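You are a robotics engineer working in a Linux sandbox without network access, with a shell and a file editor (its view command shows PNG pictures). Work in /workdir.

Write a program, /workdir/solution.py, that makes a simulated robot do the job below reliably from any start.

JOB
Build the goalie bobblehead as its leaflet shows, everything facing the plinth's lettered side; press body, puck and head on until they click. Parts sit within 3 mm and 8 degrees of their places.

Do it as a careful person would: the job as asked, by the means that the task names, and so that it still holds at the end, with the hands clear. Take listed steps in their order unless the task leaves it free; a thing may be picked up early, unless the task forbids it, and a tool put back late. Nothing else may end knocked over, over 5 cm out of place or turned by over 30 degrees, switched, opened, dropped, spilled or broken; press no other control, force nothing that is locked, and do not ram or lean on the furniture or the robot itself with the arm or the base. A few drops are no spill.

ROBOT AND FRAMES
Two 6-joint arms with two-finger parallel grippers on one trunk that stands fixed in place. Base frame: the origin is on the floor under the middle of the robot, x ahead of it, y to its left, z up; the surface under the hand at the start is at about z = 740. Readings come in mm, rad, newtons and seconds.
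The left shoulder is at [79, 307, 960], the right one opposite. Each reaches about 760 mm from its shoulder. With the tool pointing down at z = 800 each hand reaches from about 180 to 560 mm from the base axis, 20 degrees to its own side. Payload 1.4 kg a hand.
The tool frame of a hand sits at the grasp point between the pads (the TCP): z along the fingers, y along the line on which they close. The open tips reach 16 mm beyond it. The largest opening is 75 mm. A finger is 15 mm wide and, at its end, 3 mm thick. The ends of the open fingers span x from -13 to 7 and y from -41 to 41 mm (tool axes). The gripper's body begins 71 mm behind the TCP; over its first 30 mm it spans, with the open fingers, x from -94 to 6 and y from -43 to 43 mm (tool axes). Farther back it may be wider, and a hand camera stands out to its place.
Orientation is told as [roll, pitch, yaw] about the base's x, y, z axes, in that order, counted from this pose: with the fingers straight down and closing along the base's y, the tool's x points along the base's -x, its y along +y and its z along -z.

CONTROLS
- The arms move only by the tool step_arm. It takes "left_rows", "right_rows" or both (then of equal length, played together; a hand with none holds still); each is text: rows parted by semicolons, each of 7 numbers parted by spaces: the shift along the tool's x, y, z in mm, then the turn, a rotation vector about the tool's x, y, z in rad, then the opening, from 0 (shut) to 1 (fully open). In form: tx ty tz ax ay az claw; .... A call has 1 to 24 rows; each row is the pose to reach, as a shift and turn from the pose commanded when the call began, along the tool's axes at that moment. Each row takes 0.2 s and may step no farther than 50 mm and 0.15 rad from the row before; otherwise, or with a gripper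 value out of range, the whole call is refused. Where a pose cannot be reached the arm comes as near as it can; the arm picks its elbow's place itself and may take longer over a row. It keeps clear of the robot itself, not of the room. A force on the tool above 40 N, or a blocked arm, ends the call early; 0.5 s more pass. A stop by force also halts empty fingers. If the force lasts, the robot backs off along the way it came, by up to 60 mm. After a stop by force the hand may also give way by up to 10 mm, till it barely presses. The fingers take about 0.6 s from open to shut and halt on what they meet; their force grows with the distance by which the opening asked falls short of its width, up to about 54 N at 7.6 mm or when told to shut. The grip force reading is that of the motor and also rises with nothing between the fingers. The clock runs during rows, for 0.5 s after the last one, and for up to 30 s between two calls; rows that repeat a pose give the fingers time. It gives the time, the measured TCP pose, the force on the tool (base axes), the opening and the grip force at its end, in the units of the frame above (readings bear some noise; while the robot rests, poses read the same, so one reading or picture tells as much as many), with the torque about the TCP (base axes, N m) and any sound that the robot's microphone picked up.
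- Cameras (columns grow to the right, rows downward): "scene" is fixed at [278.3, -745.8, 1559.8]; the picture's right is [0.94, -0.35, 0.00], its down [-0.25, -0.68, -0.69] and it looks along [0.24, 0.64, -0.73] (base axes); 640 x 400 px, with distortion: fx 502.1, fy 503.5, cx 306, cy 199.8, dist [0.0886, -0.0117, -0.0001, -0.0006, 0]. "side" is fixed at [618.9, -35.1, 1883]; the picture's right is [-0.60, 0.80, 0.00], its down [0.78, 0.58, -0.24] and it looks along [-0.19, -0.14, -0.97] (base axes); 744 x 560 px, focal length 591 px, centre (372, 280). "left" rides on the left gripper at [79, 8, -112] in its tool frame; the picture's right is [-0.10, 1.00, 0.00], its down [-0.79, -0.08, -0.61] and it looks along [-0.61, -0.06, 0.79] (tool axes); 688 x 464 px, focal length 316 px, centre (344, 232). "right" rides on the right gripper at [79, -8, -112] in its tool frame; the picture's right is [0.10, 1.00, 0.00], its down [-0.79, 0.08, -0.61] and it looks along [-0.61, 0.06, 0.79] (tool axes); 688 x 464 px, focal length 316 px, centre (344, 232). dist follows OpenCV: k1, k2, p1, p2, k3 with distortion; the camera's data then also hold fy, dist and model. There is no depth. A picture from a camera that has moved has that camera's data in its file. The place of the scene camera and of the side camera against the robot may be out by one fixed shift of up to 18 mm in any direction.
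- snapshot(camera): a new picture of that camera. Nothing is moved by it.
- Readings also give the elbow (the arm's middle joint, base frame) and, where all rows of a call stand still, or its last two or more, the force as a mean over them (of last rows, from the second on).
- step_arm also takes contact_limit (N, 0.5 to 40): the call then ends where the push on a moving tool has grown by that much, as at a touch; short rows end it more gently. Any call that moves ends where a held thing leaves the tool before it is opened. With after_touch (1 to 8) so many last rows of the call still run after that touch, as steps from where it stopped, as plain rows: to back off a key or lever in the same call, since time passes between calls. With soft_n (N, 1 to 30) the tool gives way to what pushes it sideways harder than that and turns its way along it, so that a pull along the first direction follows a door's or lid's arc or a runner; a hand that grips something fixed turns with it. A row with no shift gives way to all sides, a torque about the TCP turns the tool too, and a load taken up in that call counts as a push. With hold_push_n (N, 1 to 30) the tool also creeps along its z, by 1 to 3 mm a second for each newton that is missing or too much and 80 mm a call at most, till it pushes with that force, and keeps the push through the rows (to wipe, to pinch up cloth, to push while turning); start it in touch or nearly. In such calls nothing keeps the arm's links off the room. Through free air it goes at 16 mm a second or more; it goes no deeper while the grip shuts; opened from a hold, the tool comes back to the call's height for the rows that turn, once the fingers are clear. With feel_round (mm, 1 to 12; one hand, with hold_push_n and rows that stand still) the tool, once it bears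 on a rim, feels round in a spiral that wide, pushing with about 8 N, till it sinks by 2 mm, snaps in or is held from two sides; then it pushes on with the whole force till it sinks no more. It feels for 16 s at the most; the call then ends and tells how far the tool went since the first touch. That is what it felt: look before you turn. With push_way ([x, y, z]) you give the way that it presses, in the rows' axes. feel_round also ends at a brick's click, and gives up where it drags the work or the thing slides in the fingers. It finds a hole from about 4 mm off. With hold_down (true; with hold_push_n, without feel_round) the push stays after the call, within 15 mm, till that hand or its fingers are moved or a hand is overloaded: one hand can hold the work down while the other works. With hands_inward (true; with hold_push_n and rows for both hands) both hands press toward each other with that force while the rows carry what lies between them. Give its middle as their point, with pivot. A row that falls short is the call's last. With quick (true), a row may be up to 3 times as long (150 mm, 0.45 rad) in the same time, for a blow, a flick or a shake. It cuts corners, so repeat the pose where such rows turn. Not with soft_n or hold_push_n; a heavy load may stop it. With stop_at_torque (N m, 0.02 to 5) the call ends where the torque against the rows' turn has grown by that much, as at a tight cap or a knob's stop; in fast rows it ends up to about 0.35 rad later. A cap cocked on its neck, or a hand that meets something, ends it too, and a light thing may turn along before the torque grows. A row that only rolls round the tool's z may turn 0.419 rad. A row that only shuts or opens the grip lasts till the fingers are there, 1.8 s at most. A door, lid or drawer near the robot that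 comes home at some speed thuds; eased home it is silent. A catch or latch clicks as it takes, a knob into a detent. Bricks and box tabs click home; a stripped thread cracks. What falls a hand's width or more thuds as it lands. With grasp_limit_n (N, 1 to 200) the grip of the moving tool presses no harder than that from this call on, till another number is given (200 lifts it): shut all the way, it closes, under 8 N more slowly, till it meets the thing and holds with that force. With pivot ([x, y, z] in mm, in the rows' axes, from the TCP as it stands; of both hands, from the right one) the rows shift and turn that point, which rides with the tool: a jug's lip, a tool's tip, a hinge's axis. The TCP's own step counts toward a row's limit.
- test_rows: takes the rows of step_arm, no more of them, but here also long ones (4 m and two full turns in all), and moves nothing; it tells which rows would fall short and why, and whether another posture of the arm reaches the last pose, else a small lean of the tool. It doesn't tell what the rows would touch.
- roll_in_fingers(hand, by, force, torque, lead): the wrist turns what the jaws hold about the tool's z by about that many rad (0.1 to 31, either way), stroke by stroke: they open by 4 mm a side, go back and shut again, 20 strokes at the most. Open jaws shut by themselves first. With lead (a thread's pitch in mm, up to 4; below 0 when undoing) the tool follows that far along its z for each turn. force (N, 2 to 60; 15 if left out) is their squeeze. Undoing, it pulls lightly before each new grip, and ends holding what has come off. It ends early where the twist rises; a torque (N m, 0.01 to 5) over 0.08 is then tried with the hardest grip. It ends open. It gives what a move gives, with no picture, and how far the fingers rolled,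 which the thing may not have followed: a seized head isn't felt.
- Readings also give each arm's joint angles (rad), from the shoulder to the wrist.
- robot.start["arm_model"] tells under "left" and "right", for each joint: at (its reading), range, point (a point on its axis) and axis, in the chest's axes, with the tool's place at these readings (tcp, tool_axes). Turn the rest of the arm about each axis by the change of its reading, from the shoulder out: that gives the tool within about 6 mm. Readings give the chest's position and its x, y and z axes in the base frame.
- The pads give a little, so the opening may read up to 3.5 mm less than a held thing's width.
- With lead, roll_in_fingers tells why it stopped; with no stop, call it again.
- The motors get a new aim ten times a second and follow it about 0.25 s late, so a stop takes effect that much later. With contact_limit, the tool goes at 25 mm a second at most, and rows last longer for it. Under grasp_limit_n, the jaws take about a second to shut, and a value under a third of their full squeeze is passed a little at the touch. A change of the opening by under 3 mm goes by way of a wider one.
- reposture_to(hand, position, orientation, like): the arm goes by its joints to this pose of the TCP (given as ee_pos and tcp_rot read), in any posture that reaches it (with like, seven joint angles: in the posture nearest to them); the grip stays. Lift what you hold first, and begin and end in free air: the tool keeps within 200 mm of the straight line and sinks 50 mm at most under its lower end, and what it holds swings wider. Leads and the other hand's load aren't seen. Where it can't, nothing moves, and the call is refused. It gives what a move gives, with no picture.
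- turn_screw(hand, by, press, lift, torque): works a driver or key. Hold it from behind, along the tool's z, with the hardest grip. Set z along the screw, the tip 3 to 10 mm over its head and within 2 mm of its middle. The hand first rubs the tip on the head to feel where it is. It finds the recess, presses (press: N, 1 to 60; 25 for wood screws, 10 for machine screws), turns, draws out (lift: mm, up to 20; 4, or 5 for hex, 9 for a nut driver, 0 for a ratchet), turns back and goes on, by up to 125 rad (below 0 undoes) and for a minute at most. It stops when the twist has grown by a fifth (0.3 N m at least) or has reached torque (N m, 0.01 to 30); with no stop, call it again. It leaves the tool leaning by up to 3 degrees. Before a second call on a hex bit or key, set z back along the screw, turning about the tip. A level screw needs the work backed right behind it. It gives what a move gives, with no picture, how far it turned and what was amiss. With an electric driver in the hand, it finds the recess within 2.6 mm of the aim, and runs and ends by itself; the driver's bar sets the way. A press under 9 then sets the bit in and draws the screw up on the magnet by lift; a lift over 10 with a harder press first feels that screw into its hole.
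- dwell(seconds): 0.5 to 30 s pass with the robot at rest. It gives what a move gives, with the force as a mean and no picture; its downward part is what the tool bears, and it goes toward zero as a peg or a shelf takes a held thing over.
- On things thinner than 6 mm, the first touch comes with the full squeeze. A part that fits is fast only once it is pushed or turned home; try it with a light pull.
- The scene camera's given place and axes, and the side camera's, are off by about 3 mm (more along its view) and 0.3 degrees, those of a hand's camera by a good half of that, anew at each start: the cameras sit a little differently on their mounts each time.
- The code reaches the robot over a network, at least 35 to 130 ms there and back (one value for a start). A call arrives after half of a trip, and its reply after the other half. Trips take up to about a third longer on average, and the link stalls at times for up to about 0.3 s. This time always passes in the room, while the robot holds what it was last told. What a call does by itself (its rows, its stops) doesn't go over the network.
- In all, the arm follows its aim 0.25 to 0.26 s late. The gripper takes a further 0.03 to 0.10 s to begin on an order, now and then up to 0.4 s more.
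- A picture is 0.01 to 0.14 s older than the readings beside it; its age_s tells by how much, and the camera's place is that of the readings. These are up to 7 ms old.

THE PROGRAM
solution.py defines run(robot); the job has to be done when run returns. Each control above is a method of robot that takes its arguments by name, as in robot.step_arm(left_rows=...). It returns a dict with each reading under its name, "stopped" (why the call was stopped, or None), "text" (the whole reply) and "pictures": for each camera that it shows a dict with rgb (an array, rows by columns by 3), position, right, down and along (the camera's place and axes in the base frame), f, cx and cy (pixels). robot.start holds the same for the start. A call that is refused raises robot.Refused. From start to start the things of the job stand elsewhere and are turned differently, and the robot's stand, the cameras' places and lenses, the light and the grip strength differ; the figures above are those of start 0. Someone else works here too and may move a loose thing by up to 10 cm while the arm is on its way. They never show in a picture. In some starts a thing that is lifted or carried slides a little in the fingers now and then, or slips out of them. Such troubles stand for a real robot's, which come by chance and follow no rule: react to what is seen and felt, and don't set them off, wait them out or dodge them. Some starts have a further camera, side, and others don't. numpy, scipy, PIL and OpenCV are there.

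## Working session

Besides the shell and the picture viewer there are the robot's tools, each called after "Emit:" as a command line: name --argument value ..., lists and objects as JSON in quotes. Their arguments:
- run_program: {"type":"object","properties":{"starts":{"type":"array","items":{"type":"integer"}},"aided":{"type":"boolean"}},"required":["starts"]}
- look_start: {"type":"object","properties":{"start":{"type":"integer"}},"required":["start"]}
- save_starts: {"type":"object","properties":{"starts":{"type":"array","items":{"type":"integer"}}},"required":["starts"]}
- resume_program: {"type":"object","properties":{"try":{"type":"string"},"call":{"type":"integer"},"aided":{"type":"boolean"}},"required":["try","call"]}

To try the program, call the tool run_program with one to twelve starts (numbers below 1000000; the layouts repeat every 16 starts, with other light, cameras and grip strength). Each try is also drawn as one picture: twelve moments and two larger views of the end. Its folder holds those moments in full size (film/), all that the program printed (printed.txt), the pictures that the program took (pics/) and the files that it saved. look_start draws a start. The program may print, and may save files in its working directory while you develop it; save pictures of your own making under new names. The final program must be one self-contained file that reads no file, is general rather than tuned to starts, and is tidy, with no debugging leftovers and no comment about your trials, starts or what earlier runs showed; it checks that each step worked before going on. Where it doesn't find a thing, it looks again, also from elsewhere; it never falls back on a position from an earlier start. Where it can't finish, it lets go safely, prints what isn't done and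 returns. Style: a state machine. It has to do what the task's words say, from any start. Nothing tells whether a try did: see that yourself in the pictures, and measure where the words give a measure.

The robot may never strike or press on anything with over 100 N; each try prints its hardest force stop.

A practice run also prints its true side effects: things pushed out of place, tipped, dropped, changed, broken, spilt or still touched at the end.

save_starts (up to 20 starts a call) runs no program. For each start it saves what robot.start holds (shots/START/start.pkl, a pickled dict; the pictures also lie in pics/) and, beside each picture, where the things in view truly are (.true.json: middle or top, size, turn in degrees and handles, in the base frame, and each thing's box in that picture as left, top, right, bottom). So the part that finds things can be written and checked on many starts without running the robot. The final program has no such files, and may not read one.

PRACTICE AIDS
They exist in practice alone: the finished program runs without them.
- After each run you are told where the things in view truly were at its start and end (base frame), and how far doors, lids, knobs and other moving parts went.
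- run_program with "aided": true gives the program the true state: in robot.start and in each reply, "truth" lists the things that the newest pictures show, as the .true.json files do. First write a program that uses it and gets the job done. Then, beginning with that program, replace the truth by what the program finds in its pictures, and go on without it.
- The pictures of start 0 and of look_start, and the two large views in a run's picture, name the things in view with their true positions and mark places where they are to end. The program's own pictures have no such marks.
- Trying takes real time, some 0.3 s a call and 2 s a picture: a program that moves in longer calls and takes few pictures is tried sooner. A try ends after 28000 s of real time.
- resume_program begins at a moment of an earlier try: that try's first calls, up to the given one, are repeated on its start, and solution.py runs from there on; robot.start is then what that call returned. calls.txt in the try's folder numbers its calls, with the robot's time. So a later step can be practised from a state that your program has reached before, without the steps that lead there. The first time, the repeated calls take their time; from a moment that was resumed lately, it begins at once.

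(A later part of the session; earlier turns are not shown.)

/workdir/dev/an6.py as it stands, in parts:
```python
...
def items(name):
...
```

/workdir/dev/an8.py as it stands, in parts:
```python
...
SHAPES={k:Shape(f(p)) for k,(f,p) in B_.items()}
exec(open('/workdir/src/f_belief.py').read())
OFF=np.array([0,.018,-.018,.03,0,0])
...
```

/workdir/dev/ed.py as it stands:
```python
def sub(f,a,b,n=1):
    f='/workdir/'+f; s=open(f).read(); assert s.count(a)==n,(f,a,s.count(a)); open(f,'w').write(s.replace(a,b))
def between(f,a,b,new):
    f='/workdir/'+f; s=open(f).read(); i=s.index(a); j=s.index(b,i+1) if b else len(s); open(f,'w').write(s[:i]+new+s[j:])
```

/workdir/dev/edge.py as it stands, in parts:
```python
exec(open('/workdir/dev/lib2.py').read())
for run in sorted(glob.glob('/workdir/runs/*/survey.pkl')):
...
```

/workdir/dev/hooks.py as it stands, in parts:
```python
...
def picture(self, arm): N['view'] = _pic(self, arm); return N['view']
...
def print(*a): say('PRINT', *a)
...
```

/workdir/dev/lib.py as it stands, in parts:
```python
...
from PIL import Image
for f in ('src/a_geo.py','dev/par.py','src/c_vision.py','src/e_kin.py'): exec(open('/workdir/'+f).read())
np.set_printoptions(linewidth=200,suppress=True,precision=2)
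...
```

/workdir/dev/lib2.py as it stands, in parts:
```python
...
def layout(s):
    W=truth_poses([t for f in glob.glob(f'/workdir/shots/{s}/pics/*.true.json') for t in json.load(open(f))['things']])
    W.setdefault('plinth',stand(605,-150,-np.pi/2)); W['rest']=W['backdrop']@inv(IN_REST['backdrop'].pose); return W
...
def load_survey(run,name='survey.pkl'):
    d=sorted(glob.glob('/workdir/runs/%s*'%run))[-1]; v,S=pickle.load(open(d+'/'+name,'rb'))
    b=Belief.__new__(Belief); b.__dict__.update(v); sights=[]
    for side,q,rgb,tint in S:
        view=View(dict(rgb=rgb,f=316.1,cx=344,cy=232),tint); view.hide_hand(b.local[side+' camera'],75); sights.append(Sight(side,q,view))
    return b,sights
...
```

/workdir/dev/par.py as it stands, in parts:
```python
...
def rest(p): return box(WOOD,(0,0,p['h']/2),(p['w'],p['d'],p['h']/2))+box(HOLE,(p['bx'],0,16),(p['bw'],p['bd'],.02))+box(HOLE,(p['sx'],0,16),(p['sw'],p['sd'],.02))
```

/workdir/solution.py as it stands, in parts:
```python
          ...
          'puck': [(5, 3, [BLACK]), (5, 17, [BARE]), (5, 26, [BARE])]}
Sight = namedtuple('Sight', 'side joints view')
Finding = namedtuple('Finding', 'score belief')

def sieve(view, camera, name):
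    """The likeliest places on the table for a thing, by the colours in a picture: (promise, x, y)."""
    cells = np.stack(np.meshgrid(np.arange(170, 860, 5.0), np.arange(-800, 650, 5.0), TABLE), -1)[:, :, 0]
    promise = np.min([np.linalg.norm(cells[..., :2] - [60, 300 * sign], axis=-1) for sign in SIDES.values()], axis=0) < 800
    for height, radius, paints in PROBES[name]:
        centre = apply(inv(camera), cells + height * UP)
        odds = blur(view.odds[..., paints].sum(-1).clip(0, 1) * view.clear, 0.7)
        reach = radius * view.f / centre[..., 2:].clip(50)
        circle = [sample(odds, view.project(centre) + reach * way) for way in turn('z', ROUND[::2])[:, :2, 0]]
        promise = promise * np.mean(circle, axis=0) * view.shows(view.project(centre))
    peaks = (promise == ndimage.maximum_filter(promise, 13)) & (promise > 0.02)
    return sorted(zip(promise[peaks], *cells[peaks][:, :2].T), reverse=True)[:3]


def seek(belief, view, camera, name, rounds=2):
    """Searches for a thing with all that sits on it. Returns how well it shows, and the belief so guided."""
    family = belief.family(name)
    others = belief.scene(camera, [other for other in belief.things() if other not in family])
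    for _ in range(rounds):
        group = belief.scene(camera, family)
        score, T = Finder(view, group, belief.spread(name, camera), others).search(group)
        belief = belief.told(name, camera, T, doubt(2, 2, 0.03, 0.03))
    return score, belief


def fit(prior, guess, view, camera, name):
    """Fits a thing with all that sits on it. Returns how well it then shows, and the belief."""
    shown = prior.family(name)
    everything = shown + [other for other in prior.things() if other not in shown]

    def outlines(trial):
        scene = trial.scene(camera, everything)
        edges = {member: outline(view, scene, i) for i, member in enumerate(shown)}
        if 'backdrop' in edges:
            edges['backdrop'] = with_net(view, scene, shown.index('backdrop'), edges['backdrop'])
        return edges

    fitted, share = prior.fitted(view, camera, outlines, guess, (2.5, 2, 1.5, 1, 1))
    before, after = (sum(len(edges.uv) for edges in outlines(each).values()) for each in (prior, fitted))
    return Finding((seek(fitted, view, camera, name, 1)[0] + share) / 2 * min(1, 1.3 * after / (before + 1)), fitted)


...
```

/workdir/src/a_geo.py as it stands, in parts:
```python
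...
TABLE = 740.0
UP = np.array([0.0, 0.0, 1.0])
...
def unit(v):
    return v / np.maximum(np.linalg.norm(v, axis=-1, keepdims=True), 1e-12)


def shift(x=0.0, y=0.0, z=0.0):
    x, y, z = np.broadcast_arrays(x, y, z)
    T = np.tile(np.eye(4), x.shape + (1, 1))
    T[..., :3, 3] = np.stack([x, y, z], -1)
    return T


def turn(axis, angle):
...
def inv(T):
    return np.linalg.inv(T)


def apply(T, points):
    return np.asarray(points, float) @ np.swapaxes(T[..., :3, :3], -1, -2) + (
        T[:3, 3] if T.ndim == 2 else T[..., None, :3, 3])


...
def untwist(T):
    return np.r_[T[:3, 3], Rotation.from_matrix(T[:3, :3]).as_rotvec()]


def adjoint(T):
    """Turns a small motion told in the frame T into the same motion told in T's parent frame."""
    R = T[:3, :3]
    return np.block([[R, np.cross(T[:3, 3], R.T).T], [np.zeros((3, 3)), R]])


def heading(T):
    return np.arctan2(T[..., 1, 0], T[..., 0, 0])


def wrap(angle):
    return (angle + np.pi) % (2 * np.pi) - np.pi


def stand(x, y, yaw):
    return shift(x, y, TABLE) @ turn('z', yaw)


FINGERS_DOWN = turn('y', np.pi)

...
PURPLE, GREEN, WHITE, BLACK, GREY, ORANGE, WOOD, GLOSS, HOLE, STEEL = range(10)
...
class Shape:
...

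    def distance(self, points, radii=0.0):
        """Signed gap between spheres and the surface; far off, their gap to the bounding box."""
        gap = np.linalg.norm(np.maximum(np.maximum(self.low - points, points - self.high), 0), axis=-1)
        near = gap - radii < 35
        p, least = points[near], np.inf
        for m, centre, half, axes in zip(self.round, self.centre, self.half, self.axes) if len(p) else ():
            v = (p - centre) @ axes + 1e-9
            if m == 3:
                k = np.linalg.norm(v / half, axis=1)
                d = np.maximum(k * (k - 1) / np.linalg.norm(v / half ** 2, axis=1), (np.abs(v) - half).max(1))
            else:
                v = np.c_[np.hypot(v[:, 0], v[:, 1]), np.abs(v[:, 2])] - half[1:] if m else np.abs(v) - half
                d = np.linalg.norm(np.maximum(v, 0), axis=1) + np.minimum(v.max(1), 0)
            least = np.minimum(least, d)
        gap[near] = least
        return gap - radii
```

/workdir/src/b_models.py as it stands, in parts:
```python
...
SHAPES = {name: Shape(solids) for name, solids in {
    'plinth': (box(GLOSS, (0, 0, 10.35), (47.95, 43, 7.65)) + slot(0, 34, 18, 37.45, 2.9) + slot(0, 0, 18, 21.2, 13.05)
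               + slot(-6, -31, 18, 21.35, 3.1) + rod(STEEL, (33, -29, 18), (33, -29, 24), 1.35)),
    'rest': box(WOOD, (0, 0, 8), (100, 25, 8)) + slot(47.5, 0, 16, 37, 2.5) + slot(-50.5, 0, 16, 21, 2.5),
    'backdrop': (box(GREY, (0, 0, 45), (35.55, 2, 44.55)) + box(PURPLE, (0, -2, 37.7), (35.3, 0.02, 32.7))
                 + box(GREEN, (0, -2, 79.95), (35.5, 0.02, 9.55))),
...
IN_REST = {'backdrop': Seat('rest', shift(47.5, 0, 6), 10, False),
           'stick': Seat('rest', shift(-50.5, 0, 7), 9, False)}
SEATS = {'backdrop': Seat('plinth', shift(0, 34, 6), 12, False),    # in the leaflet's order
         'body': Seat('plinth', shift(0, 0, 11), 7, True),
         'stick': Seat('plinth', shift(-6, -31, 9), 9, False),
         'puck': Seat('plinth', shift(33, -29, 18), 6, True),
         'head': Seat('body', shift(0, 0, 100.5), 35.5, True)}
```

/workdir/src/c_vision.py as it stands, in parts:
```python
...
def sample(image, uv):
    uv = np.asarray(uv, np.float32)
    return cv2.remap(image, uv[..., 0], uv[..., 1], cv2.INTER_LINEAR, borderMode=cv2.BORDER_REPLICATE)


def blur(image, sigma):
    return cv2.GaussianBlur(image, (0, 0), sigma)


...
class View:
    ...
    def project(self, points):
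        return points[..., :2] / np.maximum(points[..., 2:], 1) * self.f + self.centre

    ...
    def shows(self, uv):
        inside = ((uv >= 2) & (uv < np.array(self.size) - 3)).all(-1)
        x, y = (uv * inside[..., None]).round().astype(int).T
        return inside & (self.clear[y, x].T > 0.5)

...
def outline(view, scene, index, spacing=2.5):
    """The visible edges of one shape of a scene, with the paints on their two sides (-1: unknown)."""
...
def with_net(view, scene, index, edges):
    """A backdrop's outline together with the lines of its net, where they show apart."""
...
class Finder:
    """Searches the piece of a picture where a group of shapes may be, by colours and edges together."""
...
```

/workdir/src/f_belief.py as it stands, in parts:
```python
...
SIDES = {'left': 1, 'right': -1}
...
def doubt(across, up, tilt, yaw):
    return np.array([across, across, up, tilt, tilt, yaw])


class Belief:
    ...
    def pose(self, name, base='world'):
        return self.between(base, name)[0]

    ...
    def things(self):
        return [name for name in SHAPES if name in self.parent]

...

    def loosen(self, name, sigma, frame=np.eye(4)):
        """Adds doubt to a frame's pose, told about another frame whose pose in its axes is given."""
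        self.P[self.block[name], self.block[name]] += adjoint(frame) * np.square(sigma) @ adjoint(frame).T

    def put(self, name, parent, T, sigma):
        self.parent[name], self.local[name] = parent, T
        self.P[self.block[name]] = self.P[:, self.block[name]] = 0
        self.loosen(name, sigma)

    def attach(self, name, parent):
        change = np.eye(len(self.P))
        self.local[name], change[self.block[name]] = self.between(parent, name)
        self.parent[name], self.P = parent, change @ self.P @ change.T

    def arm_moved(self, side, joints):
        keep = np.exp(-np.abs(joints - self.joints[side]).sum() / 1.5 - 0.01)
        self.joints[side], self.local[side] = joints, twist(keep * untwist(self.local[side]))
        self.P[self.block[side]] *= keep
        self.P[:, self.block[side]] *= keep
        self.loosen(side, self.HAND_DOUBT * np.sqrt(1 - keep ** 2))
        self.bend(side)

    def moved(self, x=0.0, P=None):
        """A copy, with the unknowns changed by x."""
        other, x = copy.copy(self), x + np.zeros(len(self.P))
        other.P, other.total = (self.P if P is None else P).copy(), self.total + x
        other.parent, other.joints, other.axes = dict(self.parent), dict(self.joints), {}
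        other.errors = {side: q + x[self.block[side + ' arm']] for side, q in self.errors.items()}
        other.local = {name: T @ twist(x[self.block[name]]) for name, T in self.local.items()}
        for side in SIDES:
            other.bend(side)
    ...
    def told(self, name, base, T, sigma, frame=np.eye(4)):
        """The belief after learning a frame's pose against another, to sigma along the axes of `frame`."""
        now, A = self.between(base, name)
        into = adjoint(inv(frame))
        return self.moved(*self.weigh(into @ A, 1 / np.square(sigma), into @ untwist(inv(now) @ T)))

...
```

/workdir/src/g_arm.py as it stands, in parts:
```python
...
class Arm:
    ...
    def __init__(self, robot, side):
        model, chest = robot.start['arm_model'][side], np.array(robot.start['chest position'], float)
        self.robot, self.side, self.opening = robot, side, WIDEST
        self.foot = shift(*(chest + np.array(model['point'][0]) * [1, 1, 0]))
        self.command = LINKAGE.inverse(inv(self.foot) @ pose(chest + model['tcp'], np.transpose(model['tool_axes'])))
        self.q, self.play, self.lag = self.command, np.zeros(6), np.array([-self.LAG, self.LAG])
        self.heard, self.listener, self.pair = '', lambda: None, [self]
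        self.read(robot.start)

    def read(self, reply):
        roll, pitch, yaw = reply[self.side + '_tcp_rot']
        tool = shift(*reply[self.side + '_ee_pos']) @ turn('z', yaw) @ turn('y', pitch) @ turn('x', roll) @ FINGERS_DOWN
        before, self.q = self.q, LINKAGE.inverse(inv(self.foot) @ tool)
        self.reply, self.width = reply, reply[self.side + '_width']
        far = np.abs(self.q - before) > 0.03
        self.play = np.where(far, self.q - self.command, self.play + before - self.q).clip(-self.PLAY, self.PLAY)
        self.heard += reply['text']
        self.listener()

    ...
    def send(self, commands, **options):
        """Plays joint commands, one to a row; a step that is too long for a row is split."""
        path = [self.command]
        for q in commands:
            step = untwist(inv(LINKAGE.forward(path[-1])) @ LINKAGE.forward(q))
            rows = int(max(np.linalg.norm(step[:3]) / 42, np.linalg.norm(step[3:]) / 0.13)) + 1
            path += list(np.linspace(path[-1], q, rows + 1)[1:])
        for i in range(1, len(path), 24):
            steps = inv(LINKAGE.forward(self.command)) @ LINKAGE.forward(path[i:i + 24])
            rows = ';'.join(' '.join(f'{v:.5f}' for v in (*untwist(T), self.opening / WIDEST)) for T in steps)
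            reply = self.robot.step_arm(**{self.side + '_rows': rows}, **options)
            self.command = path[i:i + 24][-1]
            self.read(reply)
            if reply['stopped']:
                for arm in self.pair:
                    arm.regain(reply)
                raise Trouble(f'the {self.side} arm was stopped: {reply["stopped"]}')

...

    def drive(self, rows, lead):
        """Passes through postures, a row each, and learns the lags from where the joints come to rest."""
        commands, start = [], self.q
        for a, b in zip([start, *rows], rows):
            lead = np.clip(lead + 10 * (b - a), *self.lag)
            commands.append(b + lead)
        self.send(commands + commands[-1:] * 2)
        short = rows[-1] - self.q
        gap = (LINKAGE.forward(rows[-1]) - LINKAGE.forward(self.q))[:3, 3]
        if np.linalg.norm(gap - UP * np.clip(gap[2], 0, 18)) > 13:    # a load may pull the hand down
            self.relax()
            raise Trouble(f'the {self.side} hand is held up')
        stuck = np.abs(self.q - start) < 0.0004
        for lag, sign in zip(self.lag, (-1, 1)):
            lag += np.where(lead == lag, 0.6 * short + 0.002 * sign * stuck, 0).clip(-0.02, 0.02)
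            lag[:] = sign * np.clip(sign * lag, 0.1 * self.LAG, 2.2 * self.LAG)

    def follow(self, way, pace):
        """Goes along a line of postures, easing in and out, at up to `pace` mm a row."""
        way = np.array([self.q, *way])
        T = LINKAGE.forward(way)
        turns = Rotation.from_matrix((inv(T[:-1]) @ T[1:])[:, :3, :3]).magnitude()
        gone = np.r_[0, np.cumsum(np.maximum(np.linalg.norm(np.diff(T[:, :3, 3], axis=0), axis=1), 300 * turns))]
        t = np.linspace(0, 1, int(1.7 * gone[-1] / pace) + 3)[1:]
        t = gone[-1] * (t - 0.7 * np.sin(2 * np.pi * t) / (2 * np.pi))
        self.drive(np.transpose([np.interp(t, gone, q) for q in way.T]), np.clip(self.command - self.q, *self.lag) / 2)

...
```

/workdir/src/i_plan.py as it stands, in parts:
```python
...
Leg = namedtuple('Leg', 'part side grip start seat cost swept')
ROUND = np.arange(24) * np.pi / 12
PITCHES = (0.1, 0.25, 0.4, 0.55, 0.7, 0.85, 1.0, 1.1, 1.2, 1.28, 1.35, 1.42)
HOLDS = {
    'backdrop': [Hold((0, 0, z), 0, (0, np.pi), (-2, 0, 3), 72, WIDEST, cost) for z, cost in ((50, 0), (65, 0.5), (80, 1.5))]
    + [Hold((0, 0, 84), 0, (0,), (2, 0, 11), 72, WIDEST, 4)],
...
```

View /tmp/a.png

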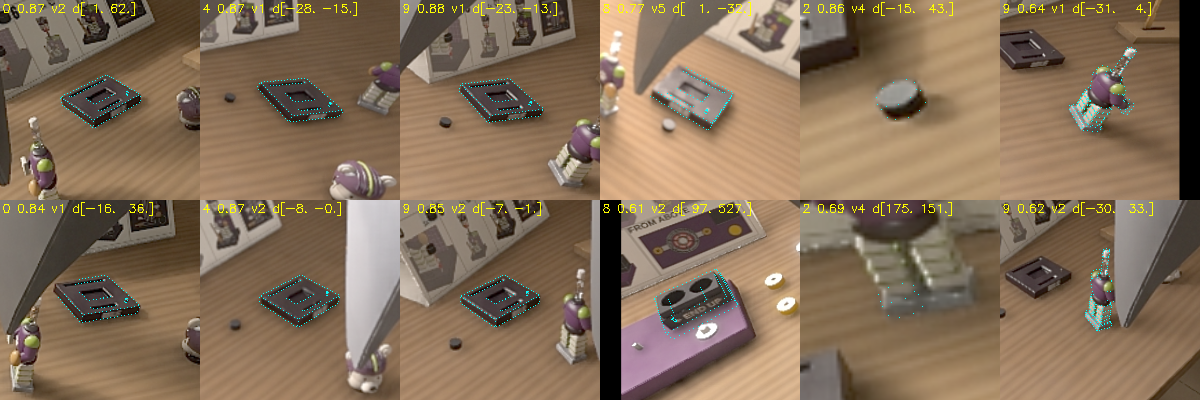

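```bash
cd /workdir && cp -r src dev/src_018 && python3 - <<'E'
exec(open('/workdir/dev/ed.py').read())
# ---- geometry
sub('src/a_geo.py','''    def distance(self, points, radii=0.0):''','''    def lying(self, down):
        """The pose, about a spot on the table, in which the shape lies with this direction of it downward."""
        T = pose((0, 0, 0), Rotation.align_vectors([-UP, (1, 0, 0)], [unit(np.array(down, float)), (1, 0.01, 0)], [1e3, 1])[0].as_matrix())
        span = np.abs(T[2, :3] @ self.scale)
        flat = np.arange(3) >= self.round[:, None]
        depth = np.linalg.norm(span * ~flat, axis=1) + (span * flat).sum(1) - self.centre @ T[2, :3]
        return shift(*-apply(T, self.middle)[:2], depth.max()) @ T

    def distance(self, points, radii=0.0):''')
sub('src/a_geo.py','''FINGERS_DOWN =''','''def standing(T):
    return T[2, 2] > 0.99 and abs(T[2, 3] - TABLE) < 3


ROUND = np.arange(24) * np.pi / 12
FINGERS_DOWN =''')
sub('src/i_plan.py',"ROUND = np.arange(24) * np.pi / 12\n","")
open('/workdir/src/b_models.py','a').write('''
# The directions of a part that may point down when it has fallen.
DOWN = {'backdrop': [(0, 1, 0), (0, -1, 0)],
        'stick': [(0, 1, 0), (0, -1, 0)],
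        'puck': [(0, 1, 0), (0, 0, 1)],
        'body': [(0, 1, 0), (0, -1, -0.25), (1, 0.3, -0.2), (-1, 0.3, -0.2), (1, -0.6, -0.3), (-1, -0.6, -0.3)],
        'head': [way for way in itertools.product((-1, 0, 1), repeat=3) if any(way)]}
''')
# ---- belief
between('src/f_belief.py',"    def loosen(self","    def attach",'''    def loosen(self, name, sigma, frame=np.eye(4)):
        """Adds doubt to a frame's pose, told about another frame whose pose in its axes is given."""
        spread = adjoint(frame) * sigma
        spread[5] *= name != 'puck'    # it is round
        self.P[self.block[name], self.block[name]] += spread @ spread.T

    def put(self, name, parent, T, sigma):
        self.parent[name], self.local[name] = parent, T
        self.P[self.block[name]] = self.P[:, self.block[name]] = 0
        self.loosen(name, sigma)

    def jolt(self, name, across, yaw):
        """Adds doubt to where a loose thing is; one that does not stand on the table may also be propped up."""
        T = self.pose(name)
        propped = not standing(T)
        self.loosen(name, doubt(across, 3 * propped, 0.6 * min(yaw, 0.3) * propped, yaw), inv(T) @ shift(*self.middle(name)))

    def with_loose(self, name, T, across, yaw):
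        other = self.moved()
        other.put(name, 'world', T, 0)
        other.jolt(name, across, yaw)
        return other

    def forget(self, name):
        self.parent.pop(name, None)

    def middle(self, name):
        return apply(self.pose(name), MARKS[name])

''')
sub('src/b_models.py',"\n# The directions of a part","""
# The point by which a thing is looked for: its middle, or the backdrop's for the rest.
MARKS = {**{name: shape.middle for name, shape in SHAPES.items()}, 'rest': np.array([47.5, 0, 30])}

# The directions of a part""")
# ---- arm
sub('src/g_arm.py',"def drive(self, rows, lead):","def drive(self, rows, lead, slack=13):")
sub('src/g_arm.py',"0, 18)) > 13:","0, 18)) > slack:")
sub('src/g_arm.py',"self.drive(np.transpose([np.interp(t, gone, q) for q in way.T]), np.clip(self.command - self.q, *self.lag) / 2)",
"rows = np.transpose([np.interp(t, gone, q) for q in way.T])\n        self.drive(rows, np.clip(self.command - self.q, *self.lag) / 2, 9 + pace / 2)")
sub('src/g_arm.py',"        self.heard += reply['text']\n","")
sub('src/g_arm.py',"            self.command = path[i:i + 24][-1]\n","            self.command = path[i:i + 24][-1]\n            self.snaps += reply['text'].count('snap')\n            self.pops += reply['text'].count('pop')\n")
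sub('src/g_arm.py',"self.heard, self.listener, self.pair = '', lambda: None, [self]","self.snaps, self.pops, self.listener, self.pair = 0, 0, lambda: None, [self]")
E
cat > src/j_sight.py <<'E'


# ---------------------------------------------------------------- finding things

# A first sieve: circles (height, radius) about a thing's middle and the paints that should show on them.
BARE = -1
PROBES = {'plinth': [(16, 8, [GLOSS]), (14, 26, [GLOSS]), (9, 78, [BARE])],
          'rest': [(45, 14, [PURPLE]), (87, 2, [GREEN]), (40, 75, [BARE])],
          'body': [(76, 7, [PURPLE, WHITE]), (80, 12, [PURPLE, GREEN]), (28, 8, [WHITE, GREEN, GREY]), (40, 52, [BARE])],
          'head': [(48, 10, [PURPLE]), (32, 18, [PURPLE, WHITE]), (32, 52, [BARE])],
          'puck': [(5, 3, [BLACK]), (5, 17, [BARE]), (5, 26, [BARE])]}
FALLEN_PROBES = {'backdrop': [(3, 8, [PURPLE, GREY]), (3, 18, [PURPLE, GREY]), (3, 68, [BARE])],
                 'body': [(20, 9, [PURPLE]), (18, 18, [PURPLE, GREEN, BLACK]), (10, 75, [BARE])],
                 'stick': [(3, 3, [BLACK]), (3, 30, [BARE])],
                 'head': [(26, 8, [PURPLE, WHITE]), (26, 18, [PURPLE, WHITE]), (26, 52, [BARE])],
                 'puck': [(8, 3, [BLACK]), (8, 20, [BARE]), (8, 28, [BARE])]}
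Sight = namedtuple('Sight', 'side joints view')
Finding = namedtuple('Finding', 'score belief')


def as_at(belief, sight):
    """The belief with the arm where it was for this picture."""
    belief = belief.moved()
    belief.arm_moved(sight.side, sight.joints)
    return belief


def sieve(view, camera, probes, odds_of_place):
    """The likeliest places on the table for a thing, by the colours in a picture: (promise, x, y)."""
    cells = np.stack(np.meshgrid(np.arange(120, 860, 5.0), np.arange(-800, 650, 5.0), TABLE), -1)[:, :, 0]
    promise = odds_of_place(cells[..., :2])
    for height, radius, paints in probes:
        centre = apply(inv(camera), cells + height * UP)
        odds = blur(view.odds[..., paints].sum(-1).clip(0, 1) * view.clear, 0.7)
        reach = radius * view.f / centre[..., 2:].clip(50)
        circle = [sample(odds, view.project(centre) + reach * way) for way in turn('z', ROUND[::2])[:, :2, 0]]
        promise = promise * np.mean(circle, axis=0) * view.shows(view.project(centre))
    peaks = (promise == ndimage.maximum_filter(promise, 13)) & (promise > 0.02)
    return sorted(zip(promise[peaks], *cells[peaks][:, :2].T), reverse=True)[:3]


def seek(belief, view, camera, name, rounds=2):
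    """Searches for a thing with all that sits on it. Returns how well it shows, and the belief so guided."""
    family = belief.family(name)
    others = belief.scene(camera, [other for other in belief.things() if other not in family])
    for _ in range(rounds):
        group = belief.scene(camera, family)
        score, T = Finder(view, group, belief.spread(name, camera), others).search(group)
        belief = belief.told(name, camera, T, doubt(2, 2, 0.03, 0.03))
    return score, belief


def fit(prior, guess, view, camera, name):
    """Fits a thing with all that sits on it. Returns how well it then shows, and the belief."""
    shown = prior.family(name)
    everything = shown + [other for other in prior.things() if other not in shown]

    def outlines(trial):
        scene = trial.scene(camera, everything)
        edges = {member: outline(view, scene, i) for i, member in enumerate(shown)}
        if 'backdrop' in edges:
            edges['backdrop'] = with_net(view, scene, shown.index('backdrop'), edges['backdrop'])
        return edges

    fitted, share = prior.fitted(view, camera, outlines, guess, (2.5, 2, 1.5, 1, 1))
    before, after = (sum(len(edges.uv) for edges in outlines(each).values()) for each in (prior, fitted))
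    return Finding((seek(fitted, view, camera, name, 1)[0] + share) / 2 * min(1, 1.3 * after / (before + 1)), fitted)


def best(findings):
    return max(findings, key=lambda finding: finding.score)


def find_again(belief, view, camera, name, trust=0.04):
    """Fits a thing where it is expected, and also as if it had been shifted or had slid.

    The second fit is taken only if it scores better by more than `trust`.
    """
    parent, jolted, pivot = belief.parent[name], belief.moved(), np.eye(4)
    if parent == 'world':
        jolted.jolt(name, 12, 0.2)
    elif parent in SIDES:
        pivot = inv(belief.local[name])
        jolted.loosen(name, [0.7, 0.5, 0.7, 0.04, 0.12, 0.04], pivot)
        jolted.loosen(name, doubt(1, 6, 0, 0), inv(belief.pose(name)) @ shift(*belief.middle(name)))
    else:
        jolted.loosen(name, doubt(1, 2, 0.08, 0.03))
    steady = fit(belief, seek(belief, view, camera, name)[1], view, camera, name)
    guess, findings = seek(jolted, view, camera, name)[1], [steady._replace(score=steady.score + trust)]
    for lean in (0, -0.07, 0.07, -0.14, 0.14) if name == 'backdrop' else (0,):
        change = np.zeros(len(belief.P))
        change[belief.block[name]] = adjoint(shift(*pivot[:3, 3]))[:, 3] * lean
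        findings.append(fit(jolted, guess.moved(change), view, camera, name))
    return steady if best(findings) is findings[0] else best(findings)


def recognise(belief, view, camera, name, poses):
    """Tries a loose thing at each of these poses, roughly, and returns the best finding."""
    trials = [seek(belief.with_loose(name, T, 15, 0.2), view, camera, name, 1) for T in poses]
    findings = []
    for (_, guess), T in sorted(zip(trials, poses), key=lambda pair: -pair[0][0])[:3 + len(poses) // 20]:
        prior = belief.with_loose(name, shift(*(guess.pose(name) - T)[:2, 3]) @ T, 30, 0.3)
        guess = prior.told(name, camera, guess.pose(name, camera), doubt(3, 3, 0.1, 0.1))
        findings.append(fit(prior, seek(guess, view, camera, name, 2)[1], view, camera, name))
    return best(findings)


def poses_at(name, x, y, fallen):
    """The poses of a thing that stands or lies at a place on the table, facing all ways."""
    lays = [SHAPES[name].lying(down) for down in DOWN[name]] if fallen else [shift(*-MARKS[name][:2])]
    turns = 1 if name == 'puck' and not fallen else 12 if name in ('puck', 'head') and fallen else 16
    return np.concatenate([stand(x, y, np.arange(turns) * 2 * np.pi / turns) @ lay for lay in lays])


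def known_poses(belief, name):
    """Where a thing was last seen, and the seats that a part may have dropped into."""
    seats = [seats[name] for seats in (IN_REST, SEATS) if name in seats and seats[name].base in belief.things()]
    poses = [belief.pose(seat.base) @ seat.pose @ shift(z=0.3 * seat.depth * seat.clicks) for seat in seats]
    if name in belief.things():
        steps = (0,) if name in SEATS else range(-90, 91, 30)
        poses += [shift(x, y) @ belief.pose(name) for x, y in itertools.product(steps, steps)]
    return poses


def search(belief, sights, name, odds_of_place, upset):
    """Findings of a loose thing in these pictures, each with its picture, the likeliest first.

    A part is also tried lying down if things have been upset, or if it is not seen standing.
    """
    beliefs, found = [as_at(belief, sight) for sight in sights], []

    def attempt(i, poses):
        view, camera = sights[i].view, sights[i].side + ' camera'
        poses = [T for T in poses if view.shows(view.project(apply(inv(beliefs[i].pose(camera)) @ T, MARKS[name][None])))]
        if poses:
            score, guess = recognise(beliefs[i], view, camera, name, poses)
            found.append((Finding(score * odds_of_place(guess.middle(name)[:2]) ** 0.3, guess), sights[i]))

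    for i in range(len(sights)) if upset else ():
        attempt(i, known_poses(belief, name))
    for fallen, probes in enumerate((PROBES, FALLEN_PROBES)):
        if name in probes and (upset or max((finding.score for finding, _ in found), default=0) < 0.55):
            leads = [(*lead, i) for i, sight in enumerate(sights)
                     for lead in sieve(sight.view, beliefs[i].pose(sight.side + ' camera'), probes[name], odds_of_place)]
            for _, x, y, i in sorted(leads, reverse=True)[:10 if len(sights) > 1 else 2]:
                poses = poses_at(name, x, y, fallen)
                attempt(i, poses[::7] if len(poses) > 100 and len(sights) > 1 else poses)

    def merit(pair):
        return pair[0].score + 0.03 * len(agreeing(found, pair[0], name))

    return sorted(found, key=merit, reverse=True)


def agreeing(found, finding, name):
    """Those of the findings that show a thing about as well, and in about the same pose, as this one."""
    T = finding.belief.pose(name)
    return [(other, sight) for other, sight in found if other.score > finding.score - 0.15
            and np.linalg.norm(other.belief.middle(name) - finding.belief.middle(name)) < 70
            and np.linalg.norm(untwist(inv(T) @ other.belief.pose(name))[3:]) < 0.35]


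def joined(belief, found, name):
    """The belief after taking in the best finding and those that agree with it, one from each picture."""
    belief = belief.with_loose(name, found[0][0].belief.pose(name), 50, 0.3)
    for finding, sight in {id(pair[1]): pair for pair in agreeing(found, found[0][0], name)[::-1]}.values():
        prior, camera = as_at(belief, sight), sight.side + ' camera'
        guess = prior.told(name, camera, finding.belief.pose(name, camera), doubt(0.3, 0.3, 0.01, 0.01))
        belief = fit(prior, guess, sight.view, camera, name).belief
    return belief
E
cat > dev/far.py <<'E'
exec(open('/workdir/dev/lib2.py').read())
cv2.setNumThreads(1)
anywhere=lambda xy: np.ones(np.shape(xy)[:-1])
for run in sys.argv[1:]:
    b,sights=load_survey(run); s=int(run.split('start')[1])%16; W=layout(s); out=[]; t0=time.time()
    if s==0: W['plinth']=stand(605,-100,-np.pi/2)
    for name in PROBES:
        if name=='rest':
            b.put('rest','world',stand(5000,0,0),0)
            for n,S in IN_REST.items(): b.put(n,'rest',S.pose,doubt(.5,.3,.015,.005))
        found=search(b,sights,name,anywhere,False); b=joined(b,found,name); out.append('%.2f/%d'%(found[0][0].score,len(agreeing(found,found[0][0],name))))
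    print(run[4:],'%.0fs'%(time.time()-t0),' | '.join('%s %s %.0fmm %.0fd'%(n[:2],o,np.linalg.norm((b.pose(n)-W[n])[:2,3]),np.degrees(wrap(heading(b.pose(n))-heading(W[n])))*(n!='puck')) for n,o in zip(PROBES,out)),flush=True)
E
export OMP_NUM_THREADS=1 OPENBLAS_NUM_THREADS=1; (timeout 560 python3 dev/far.py 015_start1 015_start2 015_start5 016_start0 016_start6 018_start7 > /tmp/o1 2>&1 &  timeout 560 python3 dev/far.py 016_start8 018_start3 018_start4 018_start9 018_start10 018_start11 > /tmp/o2 2>&1; wait); cat /tmp/o1 /tmp/o2
```

```text
start1 77s pl 0.81/3 11mm -1d | re 0.75/5 16mm -1d | bo 0.73/1 15mm -1d | he 0.80/2 20mm -2d | pu 0.82/5 12mm 0d
start2 80s pl 0.85/6 9mm -0d | re 0.69/1 10mm 0d | bo 0.65/6 9mm -0d | he 0.71/3 9mm -0d | pu 0.82/5 10mm 0d
start5 78s pl 0.80/2 6mm -1d | re 0.73/2 12mm -2d | bo 0.59/2 10mm -1d | he 0.78/2 13mm -2d | pu 0.89/4 8mm -0d
start0 90s pl 0.88/2 15mm -2d | re 0.69/4 20mm -2d | bo 0.69/5 11mm -1d | he 0.77/3 12mm -2d | pu 0.89/3 19mm -0d
start6 95s pl 0.88/5 7mm 1d | re 0.70/2 6mm 1d | bo 0.65/4 4mm 1d | he 0.76/2 5mm 0d | pu 0.89/5 6mm -0d
start7 77s pl 0.85/4 5mm -0d | re 0.73/3 7mm -1d | bo 0.64/4 7mm -1d | he 0.71/3 7mm -0d | pu 0.86/4 5mm 0d
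start8 79s pl 0.78/5 11mm 1d | re 0.65/2 13mm 1d | bo 0.64/4 8mm 1d | he 0.72/1 10mm 1d | pu 0.77/3 8mm 0d
start3 78s pl 0.80/1 18mm 1d | re 0.73/2 22mm 2d | bo 0.59/5 18mm 2d | he 0.62/2 15mm 0d | pu 0.86/2 19mm -0d
start4 81s pl 0.87/4 6mm -1d | re 0.70/2 7mm -1d | bo 0.65/4 6mm -1d | he 0.75/3 4mm -0d | pu 0.81/3 7mm 0d
start9 89s pl 0.88/4 13mm -0d | re 0.75/2 11mm -0d | bo 0.68/4 12mm -0d | he 0.75/1 11mm -1d | pu 0.86/3 13mm 0d
start10 95s pl 0.87/4 9mm 0d | re 0.70/2 10mm -0d | bo 0.63/3 8mm 1d | he 0.74/3 9mm 0d | pu 0.89/3 9mm -0d
start11 74s pl 0.85/3 11mm -1d | re 0.81/3 15mm -1d | bo 0.71/3 17mm 0d | he 0.78/1 22mm -2d | pu 0.88/3 10mm 0d
```

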